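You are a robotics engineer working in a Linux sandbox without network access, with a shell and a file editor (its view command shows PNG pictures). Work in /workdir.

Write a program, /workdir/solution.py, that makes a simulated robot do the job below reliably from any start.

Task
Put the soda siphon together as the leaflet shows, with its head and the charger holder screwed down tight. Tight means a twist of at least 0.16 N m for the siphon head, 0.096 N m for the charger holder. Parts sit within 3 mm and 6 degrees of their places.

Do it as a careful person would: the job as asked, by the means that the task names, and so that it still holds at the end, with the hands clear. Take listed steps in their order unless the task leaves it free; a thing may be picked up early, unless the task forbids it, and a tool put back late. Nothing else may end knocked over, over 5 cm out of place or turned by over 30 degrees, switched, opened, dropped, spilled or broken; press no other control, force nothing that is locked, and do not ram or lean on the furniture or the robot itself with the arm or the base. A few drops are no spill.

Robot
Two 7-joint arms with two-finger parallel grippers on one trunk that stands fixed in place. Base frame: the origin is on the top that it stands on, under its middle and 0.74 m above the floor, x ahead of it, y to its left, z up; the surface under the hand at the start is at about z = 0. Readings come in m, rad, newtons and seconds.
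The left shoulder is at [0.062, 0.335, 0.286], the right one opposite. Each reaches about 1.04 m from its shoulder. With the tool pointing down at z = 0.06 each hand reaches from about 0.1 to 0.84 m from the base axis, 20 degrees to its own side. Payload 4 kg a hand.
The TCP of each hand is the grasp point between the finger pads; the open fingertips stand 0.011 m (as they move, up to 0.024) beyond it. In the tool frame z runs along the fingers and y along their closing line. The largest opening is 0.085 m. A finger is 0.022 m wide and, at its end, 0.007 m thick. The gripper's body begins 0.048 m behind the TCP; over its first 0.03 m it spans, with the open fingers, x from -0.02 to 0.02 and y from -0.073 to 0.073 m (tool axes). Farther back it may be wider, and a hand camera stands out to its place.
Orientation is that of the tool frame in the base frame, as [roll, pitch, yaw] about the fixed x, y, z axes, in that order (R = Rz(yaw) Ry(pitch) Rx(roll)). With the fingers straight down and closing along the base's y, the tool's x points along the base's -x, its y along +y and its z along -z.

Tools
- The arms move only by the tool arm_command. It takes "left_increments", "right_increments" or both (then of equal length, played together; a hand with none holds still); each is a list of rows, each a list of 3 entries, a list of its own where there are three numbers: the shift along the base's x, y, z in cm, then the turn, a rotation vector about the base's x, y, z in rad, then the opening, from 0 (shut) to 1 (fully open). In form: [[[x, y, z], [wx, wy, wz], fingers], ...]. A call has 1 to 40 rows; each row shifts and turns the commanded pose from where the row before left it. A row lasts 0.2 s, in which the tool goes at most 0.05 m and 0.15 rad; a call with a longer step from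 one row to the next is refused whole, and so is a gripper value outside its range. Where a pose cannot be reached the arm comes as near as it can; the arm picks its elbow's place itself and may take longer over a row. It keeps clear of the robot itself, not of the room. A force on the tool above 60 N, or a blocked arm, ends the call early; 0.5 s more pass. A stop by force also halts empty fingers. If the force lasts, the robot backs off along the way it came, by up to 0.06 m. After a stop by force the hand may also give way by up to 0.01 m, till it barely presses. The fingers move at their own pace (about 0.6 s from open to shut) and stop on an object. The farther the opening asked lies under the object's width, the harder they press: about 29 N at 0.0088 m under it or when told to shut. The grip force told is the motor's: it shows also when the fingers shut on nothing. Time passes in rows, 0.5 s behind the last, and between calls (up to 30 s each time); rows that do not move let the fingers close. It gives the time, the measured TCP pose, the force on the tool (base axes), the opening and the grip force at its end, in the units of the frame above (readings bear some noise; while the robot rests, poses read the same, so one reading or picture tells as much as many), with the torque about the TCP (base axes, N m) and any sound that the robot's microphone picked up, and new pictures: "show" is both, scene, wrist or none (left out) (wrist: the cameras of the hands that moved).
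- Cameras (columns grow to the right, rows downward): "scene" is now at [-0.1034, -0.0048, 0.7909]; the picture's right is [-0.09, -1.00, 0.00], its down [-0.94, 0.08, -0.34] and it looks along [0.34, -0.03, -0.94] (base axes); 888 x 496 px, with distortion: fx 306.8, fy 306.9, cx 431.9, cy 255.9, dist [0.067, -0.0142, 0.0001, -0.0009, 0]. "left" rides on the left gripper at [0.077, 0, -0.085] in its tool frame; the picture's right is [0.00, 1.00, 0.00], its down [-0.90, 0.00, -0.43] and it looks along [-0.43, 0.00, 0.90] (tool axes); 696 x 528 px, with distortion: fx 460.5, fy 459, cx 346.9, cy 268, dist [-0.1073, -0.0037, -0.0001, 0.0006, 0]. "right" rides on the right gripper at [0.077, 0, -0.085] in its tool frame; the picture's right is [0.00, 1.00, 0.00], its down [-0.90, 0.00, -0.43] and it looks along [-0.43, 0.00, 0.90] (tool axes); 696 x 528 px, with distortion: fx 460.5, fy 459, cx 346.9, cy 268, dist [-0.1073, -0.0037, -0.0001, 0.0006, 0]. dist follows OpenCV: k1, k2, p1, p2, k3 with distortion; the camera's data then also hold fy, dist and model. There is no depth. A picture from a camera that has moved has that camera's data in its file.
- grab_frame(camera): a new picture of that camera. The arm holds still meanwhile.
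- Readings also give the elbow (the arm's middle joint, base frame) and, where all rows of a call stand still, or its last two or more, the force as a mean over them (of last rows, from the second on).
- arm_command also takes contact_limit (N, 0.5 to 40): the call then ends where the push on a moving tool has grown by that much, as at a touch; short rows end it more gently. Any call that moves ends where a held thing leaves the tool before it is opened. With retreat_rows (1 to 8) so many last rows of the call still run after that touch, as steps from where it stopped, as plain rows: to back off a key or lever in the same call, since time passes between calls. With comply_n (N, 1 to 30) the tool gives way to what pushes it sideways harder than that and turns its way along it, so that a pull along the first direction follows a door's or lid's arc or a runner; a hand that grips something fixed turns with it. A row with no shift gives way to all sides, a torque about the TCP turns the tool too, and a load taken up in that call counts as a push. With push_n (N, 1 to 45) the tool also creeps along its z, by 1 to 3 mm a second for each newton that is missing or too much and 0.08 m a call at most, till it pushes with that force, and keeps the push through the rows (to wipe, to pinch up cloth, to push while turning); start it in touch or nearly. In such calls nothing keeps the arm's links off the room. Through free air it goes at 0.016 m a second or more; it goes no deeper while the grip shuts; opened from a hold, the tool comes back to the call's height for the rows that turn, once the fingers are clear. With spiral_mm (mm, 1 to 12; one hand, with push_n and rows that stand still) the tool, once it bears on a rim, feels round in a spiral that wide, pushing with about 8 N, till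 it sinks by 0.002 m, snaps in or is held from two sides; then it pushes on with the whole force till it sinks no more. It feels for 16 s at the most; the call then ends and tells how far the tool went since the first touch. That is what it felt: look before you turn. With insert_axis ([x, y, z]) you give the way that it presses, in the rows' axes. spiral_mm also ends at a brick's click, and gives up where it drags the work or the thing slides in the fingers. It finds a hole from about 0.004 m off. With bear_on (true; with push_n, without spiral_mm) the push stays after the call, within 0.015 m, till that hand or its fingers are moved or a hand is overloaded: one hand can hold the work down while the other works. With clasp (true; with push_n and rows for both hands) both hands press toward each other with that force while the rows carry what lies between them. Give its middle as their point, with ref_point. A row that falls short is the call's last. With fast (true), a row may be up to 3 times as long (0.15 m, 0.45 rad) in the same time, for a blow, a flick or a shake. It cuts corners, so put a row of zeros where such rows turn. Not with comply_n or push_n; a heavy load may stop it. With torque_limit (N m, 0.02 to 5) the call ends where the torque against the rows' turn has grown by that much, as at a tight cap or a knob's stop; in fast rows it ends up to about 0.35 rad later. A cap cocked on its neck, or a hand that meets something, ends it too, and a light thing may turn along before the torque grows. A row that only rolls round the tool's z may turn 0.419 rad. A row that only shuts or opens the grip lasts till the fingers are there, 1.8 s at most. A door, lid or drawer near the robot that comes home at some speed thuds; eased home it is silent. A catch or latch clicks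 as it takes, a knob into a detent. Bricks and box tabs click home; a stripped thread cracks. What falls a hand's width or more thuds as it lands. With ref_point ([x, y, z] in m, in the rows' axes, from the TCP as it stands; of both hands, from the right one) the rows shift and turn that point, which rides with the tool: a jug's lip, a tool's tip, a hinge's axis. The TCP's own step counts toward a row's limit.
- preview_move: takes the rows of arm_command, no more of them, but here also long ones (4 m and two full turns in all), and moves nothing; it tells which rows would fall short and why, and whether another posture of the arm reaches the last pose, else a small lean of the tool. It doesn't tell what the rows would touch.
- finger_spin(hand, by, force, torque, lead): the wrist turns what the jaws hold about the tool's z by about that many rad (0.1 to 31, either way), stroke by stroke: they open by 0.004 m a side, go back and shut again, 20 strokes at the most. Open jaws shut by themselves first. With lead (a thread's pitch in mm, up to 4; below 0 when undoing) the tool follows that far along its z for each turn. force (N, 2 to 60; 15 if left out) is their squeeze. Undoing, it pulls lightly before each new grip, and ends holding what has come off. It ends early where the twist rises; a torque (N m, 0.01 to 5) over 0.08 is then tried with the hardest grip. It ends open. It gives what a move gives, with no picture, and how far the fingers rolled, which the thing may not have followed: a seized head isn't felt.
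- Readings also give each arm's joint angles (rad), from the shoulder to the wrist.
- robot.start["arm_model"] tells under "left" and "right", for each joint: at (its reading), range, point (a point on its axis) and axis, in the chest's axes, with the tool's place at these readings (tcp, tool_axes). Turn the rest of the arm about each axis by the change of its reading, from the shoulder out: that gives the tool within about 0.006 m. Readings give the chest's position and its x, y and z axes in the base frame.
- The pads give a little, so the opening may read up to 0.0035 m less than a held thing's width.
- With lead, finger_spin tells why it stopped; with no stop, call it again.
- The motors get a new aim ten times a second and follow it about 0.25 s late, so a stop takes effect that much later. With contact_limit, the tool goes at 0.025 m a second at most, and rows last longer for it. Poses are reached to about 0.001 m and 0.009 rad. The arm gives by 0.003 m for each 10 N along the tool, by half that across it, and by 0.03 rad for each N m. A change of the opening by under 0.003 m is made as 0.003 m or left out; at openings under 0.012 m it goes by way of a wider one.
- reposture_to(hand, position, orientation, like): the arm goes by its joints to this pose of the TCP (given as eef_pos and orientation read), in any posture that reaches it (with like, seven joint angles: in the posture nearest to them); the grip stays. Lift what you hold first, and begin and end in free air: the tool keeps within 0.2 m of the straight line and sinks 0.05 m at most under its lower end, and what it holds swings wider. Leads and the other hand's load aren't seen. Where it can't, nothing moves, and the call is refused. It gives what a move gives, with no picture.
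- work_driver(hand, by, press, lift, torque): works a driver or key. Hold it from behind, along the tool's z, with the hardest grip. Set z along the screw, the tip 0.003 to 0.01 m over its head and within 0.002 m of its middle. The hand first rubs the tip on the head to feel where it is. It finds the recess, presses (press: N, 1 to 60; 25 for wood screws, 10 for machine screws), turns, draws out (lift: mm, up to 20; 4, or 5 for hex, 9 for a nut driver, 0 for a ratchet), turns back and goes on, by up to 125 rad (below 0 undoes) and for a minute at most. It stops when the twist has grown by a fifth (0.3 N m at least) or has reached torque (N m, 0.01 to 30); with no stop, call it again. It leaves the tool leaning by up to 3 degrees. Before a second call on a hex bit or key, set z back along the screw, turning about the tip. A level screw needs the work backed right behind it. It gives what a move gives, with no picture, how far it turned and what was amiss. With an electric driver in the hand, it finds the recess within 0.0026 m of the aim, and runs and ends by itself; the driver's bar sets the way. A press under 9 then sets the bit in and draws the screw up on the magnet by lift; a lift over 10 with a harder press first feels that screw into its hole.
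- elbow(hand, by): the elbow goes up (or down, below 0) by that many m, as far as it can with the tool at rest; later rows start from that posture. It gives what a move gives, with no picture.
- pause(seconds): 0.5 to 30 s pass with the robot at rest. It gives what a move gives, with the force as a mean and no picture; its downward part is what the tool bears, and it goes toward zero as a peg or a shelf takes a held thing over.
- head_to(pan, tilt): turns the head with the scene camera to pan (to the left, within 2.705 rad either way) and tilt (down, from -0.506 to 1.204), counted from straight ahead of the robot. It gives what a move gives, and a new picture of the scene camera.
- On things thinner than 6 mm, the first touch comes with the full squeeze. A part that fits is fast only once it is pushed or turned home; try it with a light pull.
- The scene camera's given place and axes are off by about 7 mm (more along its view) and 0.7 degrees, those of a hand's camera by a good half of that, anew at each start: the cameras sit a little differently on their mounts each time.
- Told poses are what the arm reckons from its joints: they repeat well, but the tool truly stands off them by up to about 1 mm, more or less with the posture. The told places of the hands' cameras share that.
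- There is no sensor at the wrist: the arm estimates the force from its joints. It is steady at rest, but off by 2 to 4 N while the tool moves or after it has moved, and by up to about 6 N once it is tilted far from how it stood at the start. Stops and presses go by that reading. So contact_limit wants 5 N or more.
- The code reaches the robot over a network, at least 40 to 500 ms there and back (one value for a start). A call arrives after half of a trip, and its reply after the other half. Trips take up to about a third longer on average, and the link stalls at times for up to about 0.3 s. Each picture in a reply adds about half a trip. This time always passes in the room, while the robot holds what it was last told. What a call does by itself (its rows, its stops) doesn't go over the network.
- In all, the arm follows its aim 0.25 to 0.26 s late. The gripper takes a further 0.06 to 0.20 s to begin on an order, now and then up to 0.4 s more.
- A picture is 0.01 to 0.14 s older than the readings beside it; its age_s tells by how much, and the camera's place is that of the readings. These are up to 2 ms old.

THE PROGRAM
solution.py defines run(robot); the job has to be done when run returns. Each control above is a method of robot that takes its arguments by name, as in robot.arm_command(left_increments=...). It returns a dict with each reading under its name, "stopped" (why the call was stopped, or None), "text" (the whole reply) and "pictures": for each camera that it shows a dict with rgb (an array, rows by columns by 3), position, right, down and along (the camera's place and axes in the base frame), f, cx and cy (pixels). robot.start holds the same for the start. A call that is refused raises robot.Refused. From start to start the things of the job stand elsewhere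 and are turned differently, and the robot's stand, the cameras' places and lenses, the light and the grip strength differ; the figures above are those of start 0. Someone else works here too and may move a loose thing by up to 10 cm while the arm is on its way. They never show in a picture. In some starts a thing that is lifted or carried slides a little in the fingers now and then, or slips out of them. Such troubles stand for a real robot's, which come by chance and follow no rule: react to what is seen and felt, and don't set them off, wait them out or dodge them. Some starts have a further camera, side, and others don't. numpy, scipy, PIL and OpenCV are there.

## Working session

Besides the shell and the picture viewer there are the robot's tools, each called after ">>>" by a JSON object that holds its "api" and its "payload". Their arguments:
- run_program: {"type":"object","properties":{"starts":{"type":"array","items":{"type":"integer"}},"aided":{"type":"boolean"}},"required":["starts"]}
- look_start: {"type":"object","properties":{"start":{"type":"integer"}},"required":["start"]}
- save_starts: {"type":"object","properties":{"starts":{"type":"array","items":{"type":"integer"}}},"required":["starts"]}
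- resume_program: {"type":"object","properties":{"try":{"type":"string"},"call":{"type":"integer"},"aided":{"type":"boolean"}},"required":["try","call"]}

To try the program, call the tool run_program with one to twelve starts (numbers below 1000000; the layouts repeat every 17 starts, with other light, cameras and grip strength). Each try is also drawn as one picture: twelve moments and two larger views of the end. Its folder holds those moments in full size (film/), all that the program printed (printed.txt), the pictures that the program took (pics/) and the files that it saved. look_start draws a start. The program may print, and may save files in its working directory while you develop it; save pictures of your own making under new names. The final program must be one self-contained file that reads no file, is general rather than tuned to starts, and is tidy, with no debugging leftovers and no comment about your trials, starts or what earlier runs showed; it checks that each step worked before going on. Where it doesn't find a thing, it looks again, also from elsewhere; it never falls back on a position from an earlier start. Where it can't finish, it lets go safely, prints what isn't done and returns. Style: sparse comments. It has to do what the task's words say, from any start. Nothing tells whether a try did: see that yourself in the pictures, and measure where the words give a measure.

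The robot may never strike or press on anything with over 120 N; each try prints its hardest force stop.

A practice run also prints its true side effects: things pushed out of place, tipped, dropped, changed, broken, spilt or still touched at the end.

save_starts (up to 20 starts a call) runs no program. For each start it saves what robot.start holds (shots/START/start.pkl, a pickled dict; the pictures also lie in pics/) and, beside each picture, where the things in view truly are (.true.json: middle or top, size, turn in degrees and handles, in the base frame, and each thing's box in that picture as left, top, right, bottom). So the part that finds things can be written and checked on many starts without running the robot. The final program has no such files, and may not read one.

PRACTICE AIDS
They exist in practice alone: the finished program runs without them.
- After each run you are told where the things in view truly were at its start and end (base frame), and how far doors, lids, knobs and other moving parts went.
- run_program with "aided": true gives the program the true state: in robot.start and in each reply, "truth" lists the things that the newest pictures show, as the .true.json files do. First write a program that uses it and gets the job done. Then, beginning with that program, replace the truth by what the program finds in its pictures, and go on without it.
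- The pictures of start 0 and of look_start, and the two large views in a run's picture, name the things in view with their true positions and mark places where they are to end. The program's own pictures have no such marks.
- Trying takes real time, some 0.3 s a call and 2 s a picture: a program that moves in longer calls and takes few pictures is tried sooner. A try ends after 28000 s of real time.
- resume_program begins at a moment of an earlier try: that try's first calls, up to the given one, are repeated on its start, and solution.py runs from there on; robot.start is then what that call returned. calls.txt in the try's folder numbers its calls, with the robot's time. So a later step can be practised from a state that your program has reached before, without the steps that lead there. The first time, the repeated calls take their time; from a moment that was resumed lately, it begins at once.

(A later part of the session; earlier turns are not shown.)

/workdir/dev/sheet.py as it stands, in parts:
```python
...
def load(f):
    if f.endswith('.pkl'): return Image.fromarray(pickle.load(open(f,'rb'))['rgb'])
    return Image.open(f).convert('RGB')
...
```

View /workdir/pics/a.png

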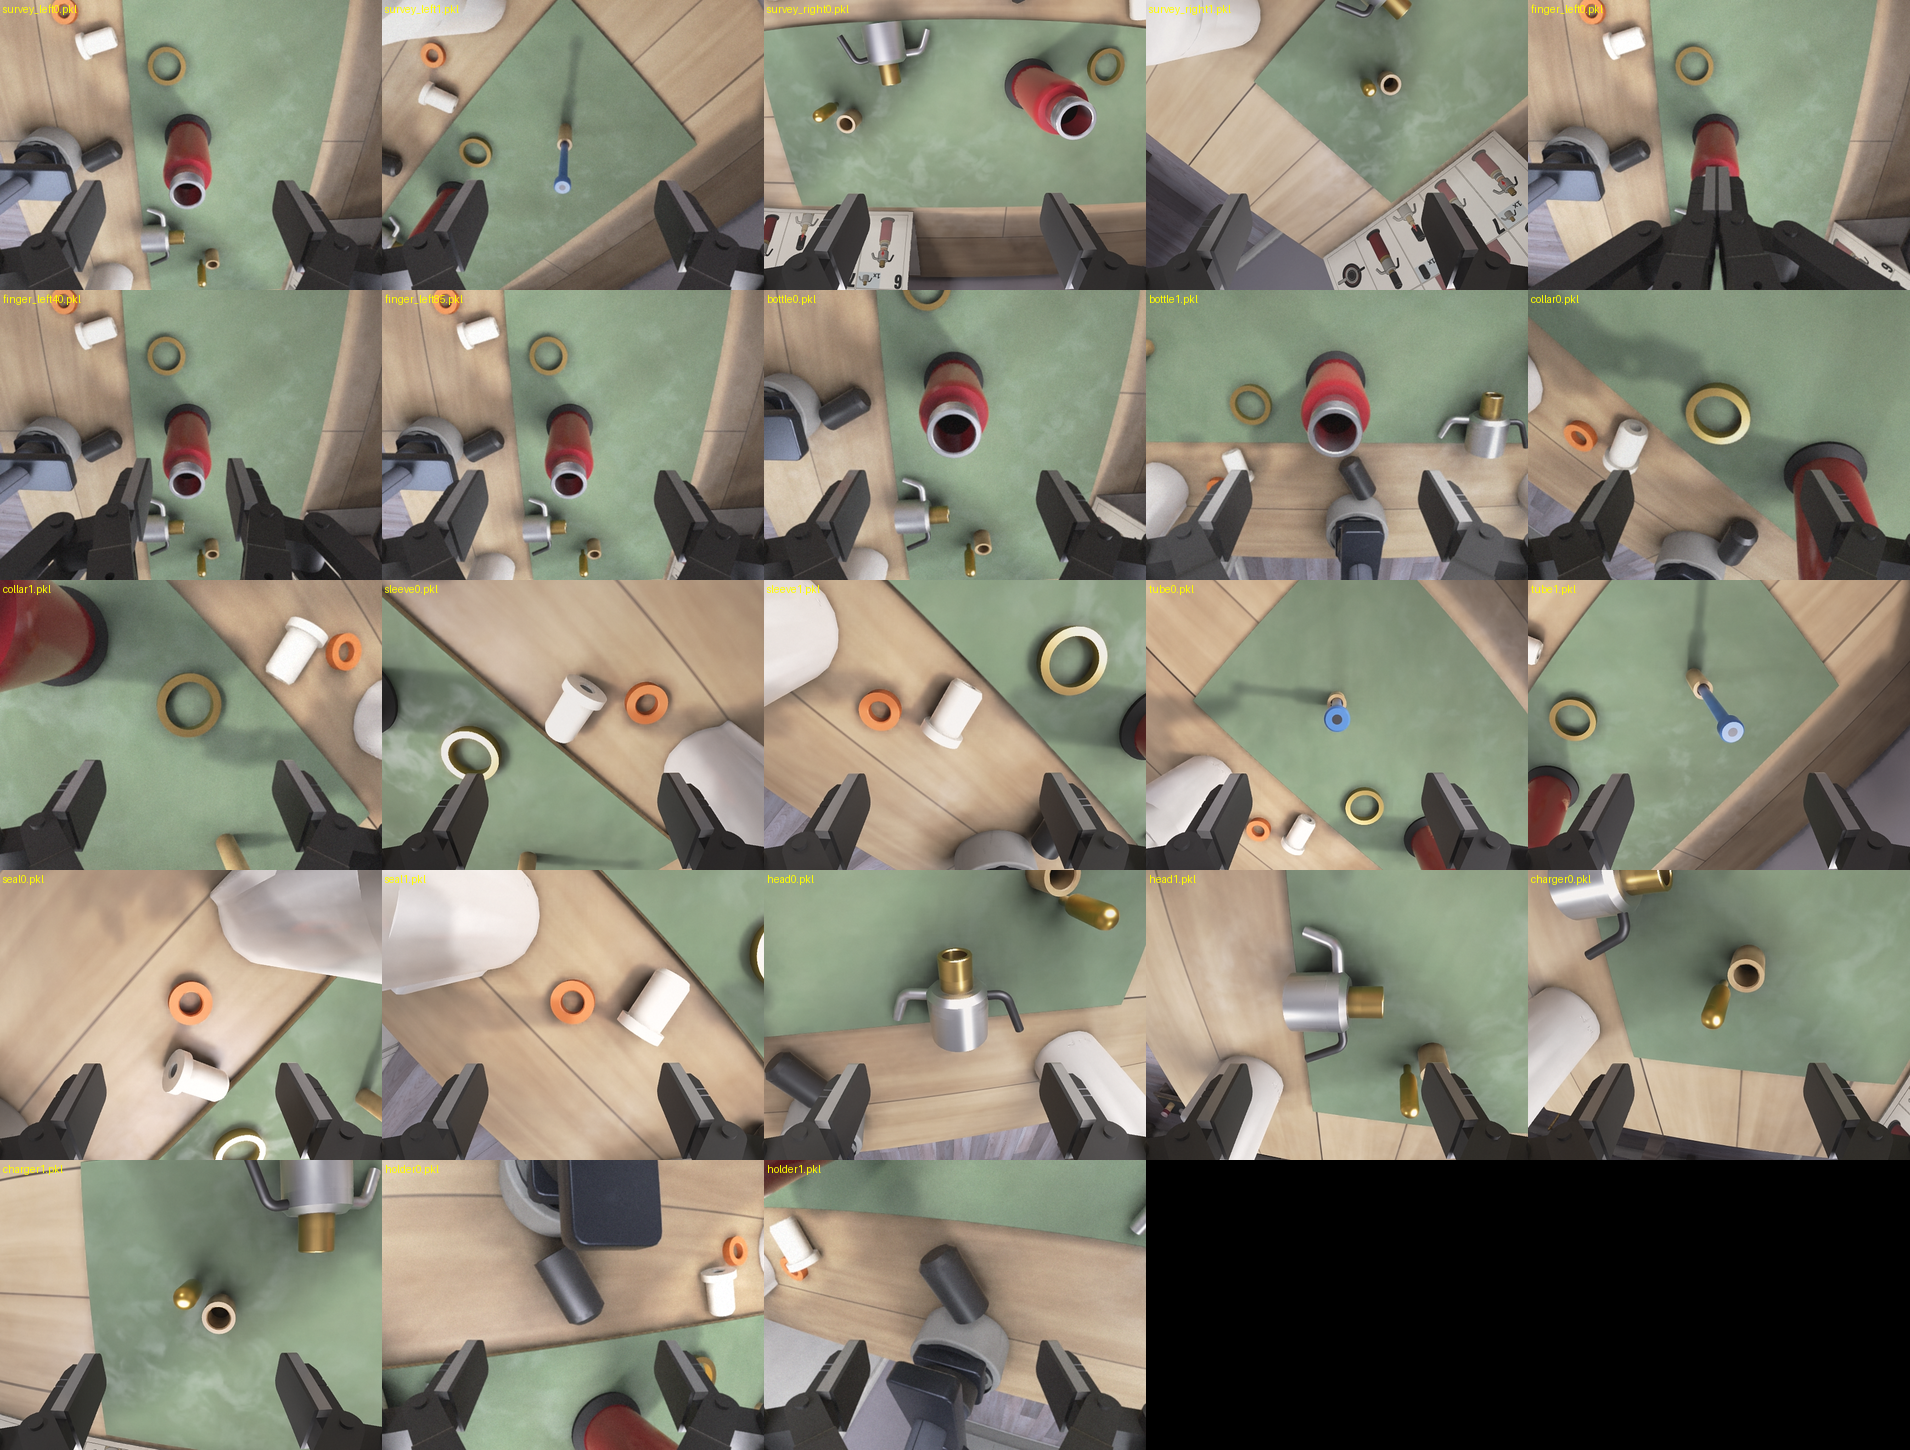

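>>> {"api": "run_program", "payload": {"starts": [1,2,3,5], "aided": true}}

```text
start 1: the program ran to its end; ended at 169 s after 66 calls; force stops 0; side effects: none; picture: runs/008_start1/film.png
truly, at the start (base frame, m): siphon bottle middle [0.235, 0.03, 0.09], turned -56.0 degrees; neck collar middle [0.134, 0.183, 0.012], turned -91.0 degrees; level sleeve middle [0.253, 0.236, 0.034], turned 102.0 degrees; riser tube middle [0.287, 0.182, 0.091], turned -90.0 degrees; rubber seal middle [0.142, 0.0, 0.012], turned -164.0 degrees; soda charger middle [0.287, -0.434, 0.042], turned 81.0 degrees; siphon head middle [0.18, -0.206, 0.034], turned -131.0 degrees; charger holder middle [0.236, -0.427, 0.027], turned -146.0 degrees; green work board middle [0.307, -0.078, 0.035], turned -90.0 degrees; siphon leaflet middle [0.585, -0.45, 0.133], turned -89.0 degrees
truly, at the end (base frame, m): siphon bottle middle [0.235, 0.03, 0.09], turned -56.0 degrees; neck collar middle [0.134, 0.183, 0.012], turned -91.0 degrees; level sleeve middle [0.253, 0.236, 0.034], turned 102.0 degrees; riser tube middle [0.287, 0.182, 0.091], turned -90.0 degrees; rubber seal middle [0.142, 0.0, 0.012], turned -164.0 degrees; soda charger middle [0.287, -0.434, 0.042], turned 81.0 degrees; siphon head middle [0.18, -0.206, 0.034], turned -131.0 degrees; charger holder middle [0.236, -0.427, 0.027], turned -146.0 degrees; siphon leaflet middle [0.585, -0.45, 0.133], turned -89.0 degrees; green work board middle [0.307, -0.078, 0.035], turned -90.0 degrees

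start 2: the program ran to its end; ended at 128 s after 64 calls; force stops 0; side effects: none; picture: runs/008_start2/film.png
truly, at the start (base frame, m): siphon bottle middle [0.126, -0.187, 0.081], turned 178.0 degrees; neck collar middle [0.288, 0.066, 0.015], turned -130.0 degrees; level sleeve middle [0.303, 0.28, 0.034], turned 80.0 degrees; riser tube middle [0.337, 0.182, 0.091], turned -90.0 degrees; rubber seal middle [0.188, 0.141, 0.011], turned -150.0 degrees; soda charger middle [0.312, -0.388, 0.042], turned -143.0 degrees; siphon head middle [0.293, -0.297, 0.034], turned 23.0 degrees; charger holder middle [0.165, -0.087, 0.018], turned -108.0 degrees; siphon leaflet middle [0.633, -0.433, 0.133], turned -92.0 degrees; green work board middle [0.357, -0.078, 0.035], turned -90.0 degrees
truly, at the end (base frame, m): siphon bottle middle [0.126, -0.187, 0.081], turned 178.0 degrees; neck collar middle [0.288, 0.066, 0.015], turned -130.0 degrees; level sleeve middle [0.303, 0.28, 0.034], turned 80.0 degrees; riser tube middle [0.337, 0.182, 0.091], turned -90.0 degrees; rubber seal middle [0.188, 0.141, 0.011], turned -150.0 degrees; soda charger middle [0.312, -0.388, 0.042], turned -143.0 degrees; siphon head middle [0.293, -0.297, 0.034], turned 23.0 degrees; charger holder middle [0.165, -0.087, 0.018], turned -108.0 degrees; green work board middle [0.357, -0.078, 0.035], turned -90.0 degrees

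start 3: the program ran to its end; ended at 125 s after 65 calls; force stops 0; side effects: none; picture: runs/008_start3/film.png
truly, at the start (base frame, m): siphon bottle middle [0.249, 0.017, 0.09], turned 14.0 degrees; neck collar middle [0.091, 0.141, 0.006], turned 98.0 degrees; level sleeve middle [0.163, 0.244, 0.034], turned 100.0 degrees; riser tube middle [0.287, 0.282, 0.091], turned -90.0 degrees; rubber seal middle [0.213, 0.16, 0.014], turned 79.0 degrees; soda charger middle [0.267, -0.315, 0.042], turned -34.0 degrees; siphon head middle [0.12, -0.011, 0.025], turned 117.0 degrees; charger holder middle [0.218, -0.14, 0.027], turned 94.0 degrees; green work board middle [0.307, 0.022, 0.035], turned -90.0 degrees
truly, at the end (base frame, m): siphon bottle middle [0.249, 0.017, 0.09], turned 14.0 degrees; neck collar middle [0.091, 0.141, 0.006], turned 98.0 degrees; level sleeve middle [0.163, 0.244, 0.034], turned 100.0 degrees; riser tube middle [0.287, 0.282, 0.091], turned -90.0 degrees; rubber seal middle [0.213, 0.16, 0.014], turned 79.0 degrees; soda charger middle [0.267, -0.315, 0.042], turned -34.0 degrees; siphon head middle [0.12, -0.011, 0.025], turned 117.0 degrees; charger holder middle [0.218, -0.14, 0.027], turned 94.0 degrees; green work board middle [0.307, 0.022, 0.035], turned -90.0 degrees; siphon leaflet middle [0.577, -0.368, 0.133], turned -90.0 degrees

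start 5: the program ran to its end; ended at 150 s after 71 calls; force stops 0; side effects: none; picture: runs/008_start5/film.png
truly, at the start (base frame, m): siphon bottle middle [0.211, -0.356, 0.09], turned 99.0 degrees; neck collar middle [0.227, -0.031, 0.015], turned 71.0 degrees; level sleeve middle [0.156, -0.199, 0.025], turned -160.0 degrees; riser tube middle [0.337, 0.132, 0.091], turned -90.0 degrees; rubber seal middle [0.236, 0.146, 0.014], turned 103.0 degrees; soda charger middle [0.432, -0.387, 0.042], turned -114.0 degrees; siphon head middle [0.306, -0.27, 0.034], turned -94.0 degrees; charger holder middle [0.265, -0.483, 0.027], turned -84.0 degrees; siphon leaflet middle [0.637, -0.51, 0.133], turned -90.0 degrees; green work board middle [0.357, -0.128, 0.035], turned -90.0 degrees
truly, at the end (base frame, m): siphon bottle middle [0.211, -0.356, 0.09], turned 99.0 degrees; neck collar middle [0.227, -0.031, 0.015], turned 71.0 degrees; level sleeve middle [0.156, -0.199, 0.025], turned -160.0 degrees; riser tube middle [0.337, 0.132, 0.091], turned -90.0 degrees; rubber seal middle [0.236, 0.146, 0.014], turned 103.0 degrees; soda charger middle [0.432, -0.387, 0.042], turned -114.0 degrees; siphon head middle [0.306, -0.27, 0.034], turned -94.0 degrees; charger holder middle [0.265, -0.483, 0.027], turned -84.0 degrees; siphon leaflet middle [0.637, -0.51, 0.133], turned -90.0 degrees; green work board middle [0.357, -0.128, 0.035], turned -90.0 degrees
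```

>>> {"api": "run_program", "payload": {"starts": [4,6,7,8,9,10,11,12,13,14,15,16], "aided": true}}

```text
start 4: the program ran to its end; ended at 122 s after 65 calls; force stops 0; side effects: none; picture: runs/009_start4/film.png
truly, at the start (base frame, m): siphon bottle middle [0.3, 0.028, 0.09], turned -146.0 degrees; neck collar middle [0.286, 0.155, 0.015], turned -88.0 degrees; level sleeve middle [0.073, 0.168, 0.025], turned 102.0 degrees; riser tube middle [0.337, 0.232, 0.091], turned -90.0 degrees; rubber seal middle [0.155, 0.095, 0.005], turned -130.0 degrees; soda charger middle [0.324, -0.148, 0.042], turned -65.0 degrees; siphon head middle [0.153, -0.083, 0.025], turned -108.0 degrees; charger holder middle [0.277, -0.289, 0.027], turned 113.0 degrees; green work board middle [0.357, -0.028, 0.035], turned -90.0 degrees
truly, at the end (base frame, m): siphon bottle middle [0.3, 0.028, 0.09], turned -146.0 degrees; neck collar middle [0.286, 0.155, 0.015], turned -88.0 degrees; level sleeve middle [0.073, 0.168, 0.025], turned 102.0 degrees; riser tube middle [0.337, 0.232, 0.091], turned -90.0 degrees; rubber seal middle [0.155, 0.095, 0.005], turned -130.0 degrees; soda charger middle [0.324, -0.148, 0.042], turned -65.0 degrees; siphon head middle [0.153, -0.083, 0.025], turned -108.0 degrees; charger holder middle [0.277, -0.289, 0.027], turned 113.0 degrees; green work board middle [0.357, -0.028, 0.035], turned -90.0 degrees; siphon leaflet middle [0.627, -0.418, 0.133], turned -90.0 degrees

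start 6: the program ran to its end; ended at 135 s after 71 calls; force stops 0; side effects: none; picture: runs/009_start6/film.png
truly, at the start (base frame, m): siphon bottle middle [0.24, 0.043, 0.09], turned 167.0 degrees; neck collar middle [0.109, -0.156, 0.006], turned -129.0 degrees; level sleeve middle [0.214, -0.111, 0.034], turned 155.0 degrees; riser tube middle [0.287, 0.182, 0.091], turned -90.0 degrees; rubber seal middle [0.098, 0.027, 0.005], turned 22.0 degrees; soda charger middle [0.367, -0.366, 0.042], turned 93.0 degrees; siphon head middle [0.224, -0.228, 0.034], turned -134.0 degrees; charger holder middle [0.248, -0.454, 0.027], turned 56.0 degrees; green work board middle [0.307, -0.078, 0.035], turned -90.0 degrees
truly, at the end (base frame, m): siphon bottle middle [0.24, 0.043, 0.09], turned 167.0 degrees; neck collar middle [0.109, -0.156, 0.006], turned -129.0 degrees; level sleeve middle [0.214, -0.111, 0.034], turned 155.0 degrees; riser tube middle [0.287, 0.182, 0.091], turned -90.0 degrees; rubber seal middle [0.098, 0.027, 0.005], turned 22.0 degrees; soda charger middle [0.367, -0.366, 0.042], turned 93.0 degrees; siphon head middle [0.224, -0.228, 0.034], turned -134.0 degrees; charger holder middle [0.248, -0.454, 0.027], turned 56.0 degrees; siphon leaflet middle [0.582, -0.39, 0.133], turned -91.0 degrees; green work board middle [0.307, -0.078, 0.035], turned -90.0 degrees

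start 7: the program ran to its end; ended at 130 s after 65 calls; force stops 0; side effects: none; picture: runs/009_start7/film.png
truly, at the start (base frame, m): siphon bottle middle [0.174, 0.041, 0.087], turned -140.0 degrees; neck collar middle [0.261, 0.375, 0.015], turned -35.0 degrees; level sleeve middle [0.305, 0.211, 0.034], turned -8.0 degrees; riser tube middle [0.337, 0.282, 0.091], turned -90.0 degrees; rubber seal middle [0.218, 0.298, 0.014], turned -73.0 degrees; soda charger middle [0.398, -0.308, 0.042], turned -32.0 degrees; siphon head middle [0.224, -0.102, 0.034], turned 36.0 degrees; charger holder middle [0.223, -0.356, 0.027], turned -136.0 degrees; green work board middle [0.357, 0.022, 0.035], turned -90.0 degrees; siphon leaflet middle [0.634, -0.255, 0.133], turned -91.0 degrees
truly, at the end (base frame, m): siphon bottle middle [0.174, 0.041, 0.087], turned -140.0 degrees; neck collar middle [0.261, 0.375, 0.015], turned -35.0 degrees; level sleeve middle [0.305, 0.211, 0.034], turned -8.0 degrees; riser tube middle [0.337, 0.282, 0.091], turned -90.0 degrees; rubber seal middle [0.218, 0.298, 0.014], turned -73.0 degrees; soda charger middle [0.398, -0.308, 0.042], turned -32.0 degrees; siphon head middle [0.224, -0.102, 0.034], turned 36.0 degrees; charger holder middle [0.223, -0.356, 0.027], turned -136.0 degrees; siphon leaflet middle [0.634, -0.255, 0.133], turned -91.0 degrees; green work board middle [0.357, 0.022, 0.035], turned -90.0 degrees

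start 8: the program ran to its end; ended at 158 s after 71 calls; force stops 0; side effects: none; picture: runs/009_start8/film.png
truly, at the start (base frame, m): siphon bottle middle [0.203, 0.223, 0.09], turned 13.0 degrees; neck collar middle [0.109, 0.006, 0.006], turned -148.0 degrees; level sleeve middle [0.179, 0.106, 0.034], turned 59.0 degrees; riser tube middle [0.287, 0.232, 0.091], turned -90.0 degrees; rubber seal middle [0.166, 0.303, 0.014], turned 92.0 degrees; soda charger middle [0.374, -0.279, 0.042], turned -167.0 degrees; siphon head middle [0.099, -0.22, 0.025], turned -93.0 degrees; charger holder middle [0.216, -0.161, 0.027], turned 69.0 degrees; green work board middle [0.307, -0.028, 0.035], turned -90.0 degrees
truly, at the end (base frame, m): siphon bottle middle [0.203, 0.223, 0.09], turned 13.0 degrees; neck collar middle [0.109, 0.006, 0.006], turned -148.0 degrees; level sleeve middle [0.179, 0.106, 0.034], turned 59.0 degrees; riser tube middle [0.287, 0.232, 0.091], turned -90.0 degrees; rubber seal middle [0.166, 0.303, 0.014], turned 92.0 degrees; soda charger middle [0.374, -0.279, 0.042], turned -167.0 degrees; siphon head middle [0.099, -0.22, 0.025], turned -93.0 degrees; charger holder middle [0.216, -0.161, 0.027], turned 69.0 degrees; green work board middle [0.307, -0.028, 0.035], turned -90.0 degrees; siphon leaflet middle [0.581, -0.403, 0.133], turned -89.0 degrees

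start 9: the program ran to its end; ended at 154 s after 70 calls; force stops 0; side effects: none; picture: runs/009_start9/film.png
truly, at the start (base frame, m): siphon bottle middle [0.252, 0.042, 0.09], turned -40.0 degrees; neck collar middle [0.223, 0.207, 0.015], turned 178.0 degrees; level sleeve middle [0.117, 0.164, 0.016], turned 86.0 degrees; riser tube middle [0.287, 0.382, 0.091], turned -90.0 degrees; rubber seal middle [0.24, 0.457, 0.014], turned 76.0 degrees; soda charger middle [0.286, -0.25, 0.042], turned 33.0 degrees; siphon head middle [0.134, -0.042, 0.026], turned 73.0 degrees; charger holder middle [0.162, 0.091, 0.027], turned -102.0 degrees; green work board middle [0.307, 0.122, 0.035], turned -90.0 degrees; siphon leaflet middle [0.585, -0.234, 0.133], turned -90.0 degrees
truly, at the end (base frame, m): siphon bottle middle [0.252, 0.042, 0.09], turned -40.0 degrees; neck collar middle [0.223, 0.207, 0.015], turned 178.0 degrees; level sleeve middle [0.117, 0.164, 0.016], turned 86.0 degrees; riser tube middle [0.287, 0.382, 0.091], turned -90.0 degrees; rubber seal middle [0.24, 0.457, 0.014], turned 76.0 degrees; soda charger middle [0.286, -0.25, 0.042], turned 33.0 degrees; siphon head middle [0.134, -0.042, 0.026], turned 73.0 degrees; charger holder middle [0.162, 0.091, 0.027], turned -102.0 degrees; green work board middle [0.307, 0.122, 0.035], turned -90.0 degrees

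start 10: the program ran to its end; ended at 136 s after 64 calls; force stops 0; side effects: none; picture: runs/009_start10/film.png
truly, at the start (base frame, m): siphon bottle middle [0.305, 0.067, 0.09], turned 149.0 degrees; neck collar middle [0.223, 0.251, 0.015], turned -27.0 degrees; level sleeve middle [0.302, 0.343, 0.034], turned 28.0 degrees; riser tube middle [0.337, 0.232, 0.091], turned -90.0 degrees; rubber seal middle [0.168, 0.076, 0.005], turned -65.0 degrees; soda charger middle [0.321, -0.364, 0.042], turned 127.0 degrees; siphon head middle [0.164, -0.165, 0.025], turned -155.0 degrees; charger holder middle [0.161, -0.077, 0.018], turned -14.0 degrees; green work board middle [0.357, -0.028, 0.035], turned -90.0 degrees
truly, at the end (base frame, m): siphon bottle middle [0.305, 0.067, 0.09], turned 149.0 degrees; neck collar middle [0.223, 0.251, 0.015], turned -27.0 degrees; level sleeve middle [0.302, 0.343, 0.034], turned 28.0 degrees; riser tube middle [0.337, 0.232, 0.091], turned -90.0 degrees; rubber seal middle [0.168, 0.076, 0.005], turned -65.0 degrees; soda charger middle [0.321, -0.364, 0.042], turned 127.0 degrees; siphon head middle [0.164, -0.165, 0.025], turned -155.0 degrees; charger holder middle [0.161, -0.077, 0.018], turned -14.0 degrees; green work board middle [0.357, -0.028, 0.035], turned -90.0 degrees

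start 11: the program ran to its end; ended at 143 s after 66 calls; force stops 0; side effects: none; picture: runs/009_start11/film.png
truly, at the start (base frame, m): siphon bottle middle [0.113, -0.061, 0.081], turned 34.0 degrees; neck collar middle [0.175, 0.265, 0.01], turned -96.0 degrees; level sleeve middle [0.294, 0.424, 0.034], turned -75.0 degrees; riser tube middle [0.337, 0.332, 0.091], turned -90.0 degrees; rubber seal middle [0.229, 0.052, 0.014], turned -29.0 degrees; soda charger middle [0.317, 0.021, 0.042], turned 82.0 degrees; siphon head middle [0.247, -0.329, 0.033], turned -112.0 degrees; charger holder middle [0.14, -0.142, 0.018], turned -49.0 degrees; green work board middle [0.357, 0.072, 0.035], turned -90.0 degrees; siphon leaflet middle [0.627, -0.318, 0.133], turned -90.0 degrees
truly, at the end (base frame, m): siphon bottle middle [0.113, -0.061, 0.081], turned 34.0 degrees; neck collar middle [0.175, 0.265, 0.01], turned -96.0 degrees; level sleeve middle [0.294, 0.424, 0.034], turned -75.0 degrees; riser tube middle [0.337, 0.332, 0.091], turned -90.0 degrees; rubber seal middle [0.229, 0.052, 0.014], turned -29.0 degrees; soda charger middle [0.317, 0.021, 0.042], turned 82.0 degrees; siphon head middle [0.247, -0.329, 0.033], turned -112.0 degrees; charger holder middle [0.14, -0.142, 0.018], turned -49.0 degrees; green work board middle [0.357, 0.072, 0.035], turned -90.0 degrees

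start 12: the program ran to its end; ended at 155 s after 70 calls; force stops 0; side effects: none; picture: runs/009_start12/film.png
truly, at the start (base frame, m): siphon bottle middle [0.07, -0.196, 0.081], turned 47.0 degrees; neck collar middle [0.099, 0.205, 0.006], turned -176.0 degrees; level sleeve middle [0.229, 0.261, 0.034], turned 103.0 degrees; riser tube middle [0.287, 0.282, 0.091], turned -90.0 degrees; rubber seal middle [0.219, 0.381, 0.014], turned 5.0 degrees; soda charger middle [0.348, -0.294, 0.042], turned -118.0 degrees; siphon head middle [0.171, 0.046, 0.034], turned -38.0 degrees; charger holder middle [0.257, -0.343, 0.027], turned -60.0 degrees; green work board middle [0.307, 0.022, 0.035], turned -90.0 degrees
truly, at the end (base frame, m): siphon bottle middle [0.07, -0.196, 0.081], turned 47.0 degrees; neck collar middle [0.099, 0.205, 0.006], turned -176.0 degrees; level sleeve middle [0.229, 0.261, 0.034], turned 103.0 degrees; riser tube middle [0.287, 0.282, 0.091], turned -90.0 degrees; rubber seal middle [0.219, 0.381, 0.014], turned 5.0 degrees; soda charger middle [0.348, -0.294, 0.042], turned -118.0 degrees; siphon head middle [0.171, 0.046, 0.034], turned -38.0 degrees; charger holder middle [0.257, -0.343, 0.027], turned -60.0 degrees; siphon leaflet middle [0.577, -0.368, 0.133], turned -90.0 degrees; green work board middle [0.307, 0.022, 0.035], turned -90.0 degrees

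start 13: the program ran to its end; ended at 136 s after 74 calls; force stops 0; side effects: none; picture: runs/009_start13/film.png
truly, at the start (base frame, m): siphon bottle middle [0.101, -0.23, 0.085], turned -87.0 degrees; neck collar middle [0.199, 0.228, 0.015], turned -56.0 degrees; level sleeve middle [0.189, 0.306, 0.034], turned 110.0 degrees; riser tube middle [0.277, 0.203, 0.091], turned -89.0 degrees; rubber seal middle [0.252, -0.003, 0.014], turned -11.0 degrees; soda charger middle [0.293, -0.348, 0.042], turned 29.0 degrees; siphon head middle [0.114, -0.003, 0.025], turned -162.0 degrees; charger holder middle [0.222, -0.426, 0.027], turned -9.0 degrees; siphon leaflet middle [0.577, -0.441, 0.133], turned -90.0 degrees; green work board middle [0.301, -0.057, 0.035], turned -89.0 degrees
truly, at the end (base frame, m): siphon bottle middle [0.101, -0.23, 0.085], turned -87.0 degrees; neck collar middle [0.199, 0.228, 0.015], turned -56.0 degrees; level sleeve middle [0.189, 0.306, 0.034], turned 110.0 degrees; riser tube middle [0.277, 0.203, 0.091], turned -89.0 degrees; rubber seal middle [0.252, -0.003, 0.014], turned -11.0 degrees; soda charger middle [0.293, -0.348, 0.042], turned 29.0 degrees; siphon head middle [0.114, -0.003, 0.025], turned -162.0 degrees; charger holder middle [0.222, -0.426, 0.027], turned -9.0 degrees; siphon leaflet middle [0.577, -0.441, 0.133], turned -90.0 degrees; green work board middle [0.301, -0.057, 0.035], turned -89.0 degrees
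siphon bottle the left arm finds no way
siphon bottle the left arm finds no way

start 14: the program crashed; ended at 136 s after 61 calls; force stops 0; side effects: none; picture: runs/009_start14/film.png
truly, at the start (base frame, m): siphon bottle middle [0.16, -0.046, 0.085], turned -87.0 degrees; neck collar middle [0.259, -0.114, 0.015], turned 67.0 degrees; level sleeve middle [0.161, -0.126, 0.025], turned 152.0 degrees; riser tube middle [0.337, 0.132, 0.091], turned -90.0 degrees; rubber seal middle [0.217, 0.265, 0.014], turned -121.0 degrees; soda charger middle [0.325, -0.27, 0.042], turned -23.0 degrees; siphon head middle [0.167, -0.275, 0.025], turned -124.0 degrees; charger holder middle [0.313, -0.322, 0.027], turned -7.0 degrees; siphon leaflet middle [0.634, -0.504, 0.133], turned -89.0 degrees; green work board middle [0.357, -0.128, 0.035], turned -90.0 degrees
truly, at the end (base frame, m): siphon bottle middle [0.16, -0.046, 0.085], turned -87.0 degrees; neck collar middle [0.259, -0.114, 0.015], turned 67.0 degrees; level sleeve middle [0.161, -0.126, 0.025], turned 152.0 degrees; riser tube middle [0.337, 0.132, 0.091], turned -90.0 degrees; rubber seal middle [0.217, 0.265, 0.014], turned -121.0 degrees; soda charger middle [0.325, -0.27, 0.042], turned -23.0 degrees; siphon head middle [0.167, -0.275, 0.025], turned -124.0 degrees; charger holder middle [0.313, -0.322, 0.027], turned -7.0 degrees; green work board middle [0.357, -0.128, 0.035], turned -90.0 degrees; siphon leaflet middle [0.634, -0.504, 0.133], turned -89.0 degrees
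charger holder no clear way for the left arm
Traceback (most recent call last):
  File "solution.py", line 605, in run
    if last and h!=last: b.park(last,room)
                         ~~~~~~^^^^^^^^^^^
  File "solution.py", line 556, in park
    self.travel(hand, np.r_[self.PARK[:6], self.joints(hand)[6]], room)
    ~~~~~~~~~~~^^^^^^^^^^^^^^^^^^^^^^^^^^^^^^^^^^^^^^^^^^^^^^^^^^^^^^^^
  File "solution.py", line 552, in travel
    for via in self.route(hand, q, room):
               ~~~~~~~~~~^^^^^^^^^^^^^^^
  File "solution.py", line 526, in route
    raise Setback(f'no clear way for the {hand} arm')
<run_path>.Setback: no clear way for the left arm

start 15: the program ran to its end; ended at 154 s after 69 calls; force stops 0; side effects: none; picture: runs/009_start15/film.png
truly, at the start (base frame, m): siphon bottle middle [0.246, -0.112, 0.09], turned -57.0 degrees; neck collar middle [0.228, 0.028, 0.015], turned -49.0 degrees; level sleeve middle [0.187, 0.123, 0.034], turned -54.0 degrees; riser tube middle [0.287, 0.182, 0.091], turned -90.0 degrees; rubber seal middle [0.204, 0.272, 0.014], turned -132.0 degrees; soda charger middle [0.336, -0.347, 0.042], turned 104.0 degrees; siphon head middle [0.103, -0.104, 0.025], turned -103.0 degrees; charger holder middle [0.212, -0.221, 0.027], turned 145.0 degrees; green work board middle [0.307, -0.078, 0.035], turned -90.0 degrees
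truly, at the end (base frame, m): siphon bottle middle [0.246, -0.112, 0.09], turned -57.0 degrees; neck collar middle [0.228, 0.028, 0.015], turned -49.0 degrees; level sleeve middle [0.187, 0.123, 0.034], turned -54.0 degrees; riser tube middle [0.287, 0.182, 0.091], turned -90.0 degrees; rubber seal middle [0.204, 0.272, 0.014], turned -132.0 degrees; soda charger middle [0.336, -0.347, 0.042], turned 104.0 degrees; siphon head middle [0.103, -0.104, 0.025], turned -103.0 degrees; charger holder middle [0.212, -0.221, 0.027], turned 145.0 degrees; green work board middle [0.307, -0.078, 0.035], turned -90.0 degrees; siphon leaflet middle [0.577, -0.468, 0.133], turned -90.0 degrees

start 16: the program ran to its end; ended at 151 s after 68 calls; force stops 0; side effects: none; picture: runs/009_start16/film.png
truly, at the start (base frame, m): siphon bottle middle [0.224, 0.182, 0.09], turned -21.0 degrees; neck collar middle [0.232, 0.386, 0.015], turned -159.0 degrees; level sleeve middle [0.105, 0.092, 0.025], turned 70.0 degrees; riser tube middle [0.287, 0.282, 0.091], turned -90.0 degrees; rubber seal middle [0.221, 0.304, 0.014], turned -22.0 degrees; soda charger middle [0.296, -0.28, 0.042], turned 144.0 degrees; siphon head middle [0.183, -0.176, 0.034], turned 10.0 degrees; charger holder middle [0.145, -0.047, 0.026], turned 96.0 degrees; green work board middle [0.307, 0.022, 0.035], turned -90.0 degrees
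truly, at the end (base frame, m): siphon bottle middle [0.224, 0.182, 0.09], turned -21.0 degrees; neck collar middle [0.232, 0.386, 0.015], turned -159.0 degrees; level sleeve middle [0.105, 0.092, 0.025], turned 70.0 degrees; riser tube middle [0.287, 0.282, 0.091], turned -90.0 degrees; rubber seal middle [0.221, 0.304, 0.014], turned -22.0 degrees; soda charger middle [0.296, -0.28, 0.042], turned 144.0 degrees; siphon head middle [0.183, -0.176, 0.034], turned 10.0 degrees; charger holder middle [0.145, -0.047, 0.026], turned 96.0 degrees; green work board middle [0.307, 0.022, 0.035], turned -90.0 degrees
```

```bash
cd /workdir; mkdir -p data; for d in runs/00[789]_start*; do s=${d##*start}; mkdir -p data/$s; mv $d/*.pkl data/$s/; cat $d/printed.txt | grep -v "^.* \(left\|right\) [0-9]"; done; du -sh data runs; df -h /workdir | tail -1
```

```text
siphon bottle the left arm finds no way
siphon bottle the left arm finds no way
charger holder no clear way for the left arm
Traceback (most recent call last):
  File "solution.py", line 605, in run
    if last and h!=last: b.park(last,room)
                         ~~~~~~^^^^^^^^^^^
  File "solution.py", line 556, in park
    self.travel(hand, np.r_[self.PARK[:6], self.joints(hand)[6]], room)
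    ~~~~~~~~~~~^^^^^^^^^^^^^^^^^^^^^^^^^^^^^^^^^^^^^^^^^^^^^^^^^^^^^^^^
  File "solution.py", line 552, in travel
    for via in self.route(hand, q, room):
               ~~~~~~~~~~^^^^^^^^^^^^^^^
  File "solution.py", line 526, in route
    raise Setback(f'no clear way for the {hand} arm')
<run_path>.Setback: no clear way for the left arm
486M	data
364M	runs
/dev/vda        252G  2.3G   79G   3% /
```

```bash
cd /workdir; python3 -c "
import pickle,cv2,numpy as np
L=lambda f:pickle.load(open(f,'rb'))['rgb']
g=lambda a:(255*(a/255.)**0.6).astype(np.uint8)
r=[]
for s,h in ((0,'left'),(7,'right')):
    a=L(f'data/{s}/finger_{h}85.pkl')[300:528,40:240]; b=L(f'data/{s}/finger_{h}40.pkl')[300:528,140:340]; c=L(f'data/{s}/finger_{h}0.pkl')[300:528,245:445]
    r.append(np.hstack([cv2.resize(g(x),None,fx=2.6,fy=2.6,interpolation=cv2.INTER_CUBIC) for x in (a,b,c)]))
cv2.imwrite('pics/a.png',np.vstack(r)[...,::-1])
for w in (0,40,85): print([pickle.load(open(f'data/{s}/finger_left{w}.pkl','rb'))['read']['left_opening'] for s in range(8)])
"
```

```text
[0.0, 0.0, 0.0, 0.0, 0.0, 0.0, 0.0, 0.0]
[0.04, 0.0401, 0.04, 0.04, 0.04, 0.0399, 0.04, 0.0399]
[0.0853, 0.0851, 0.0852, 0.0851, 0.0851, 0.0851, 0.0851, 0.0852]
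```

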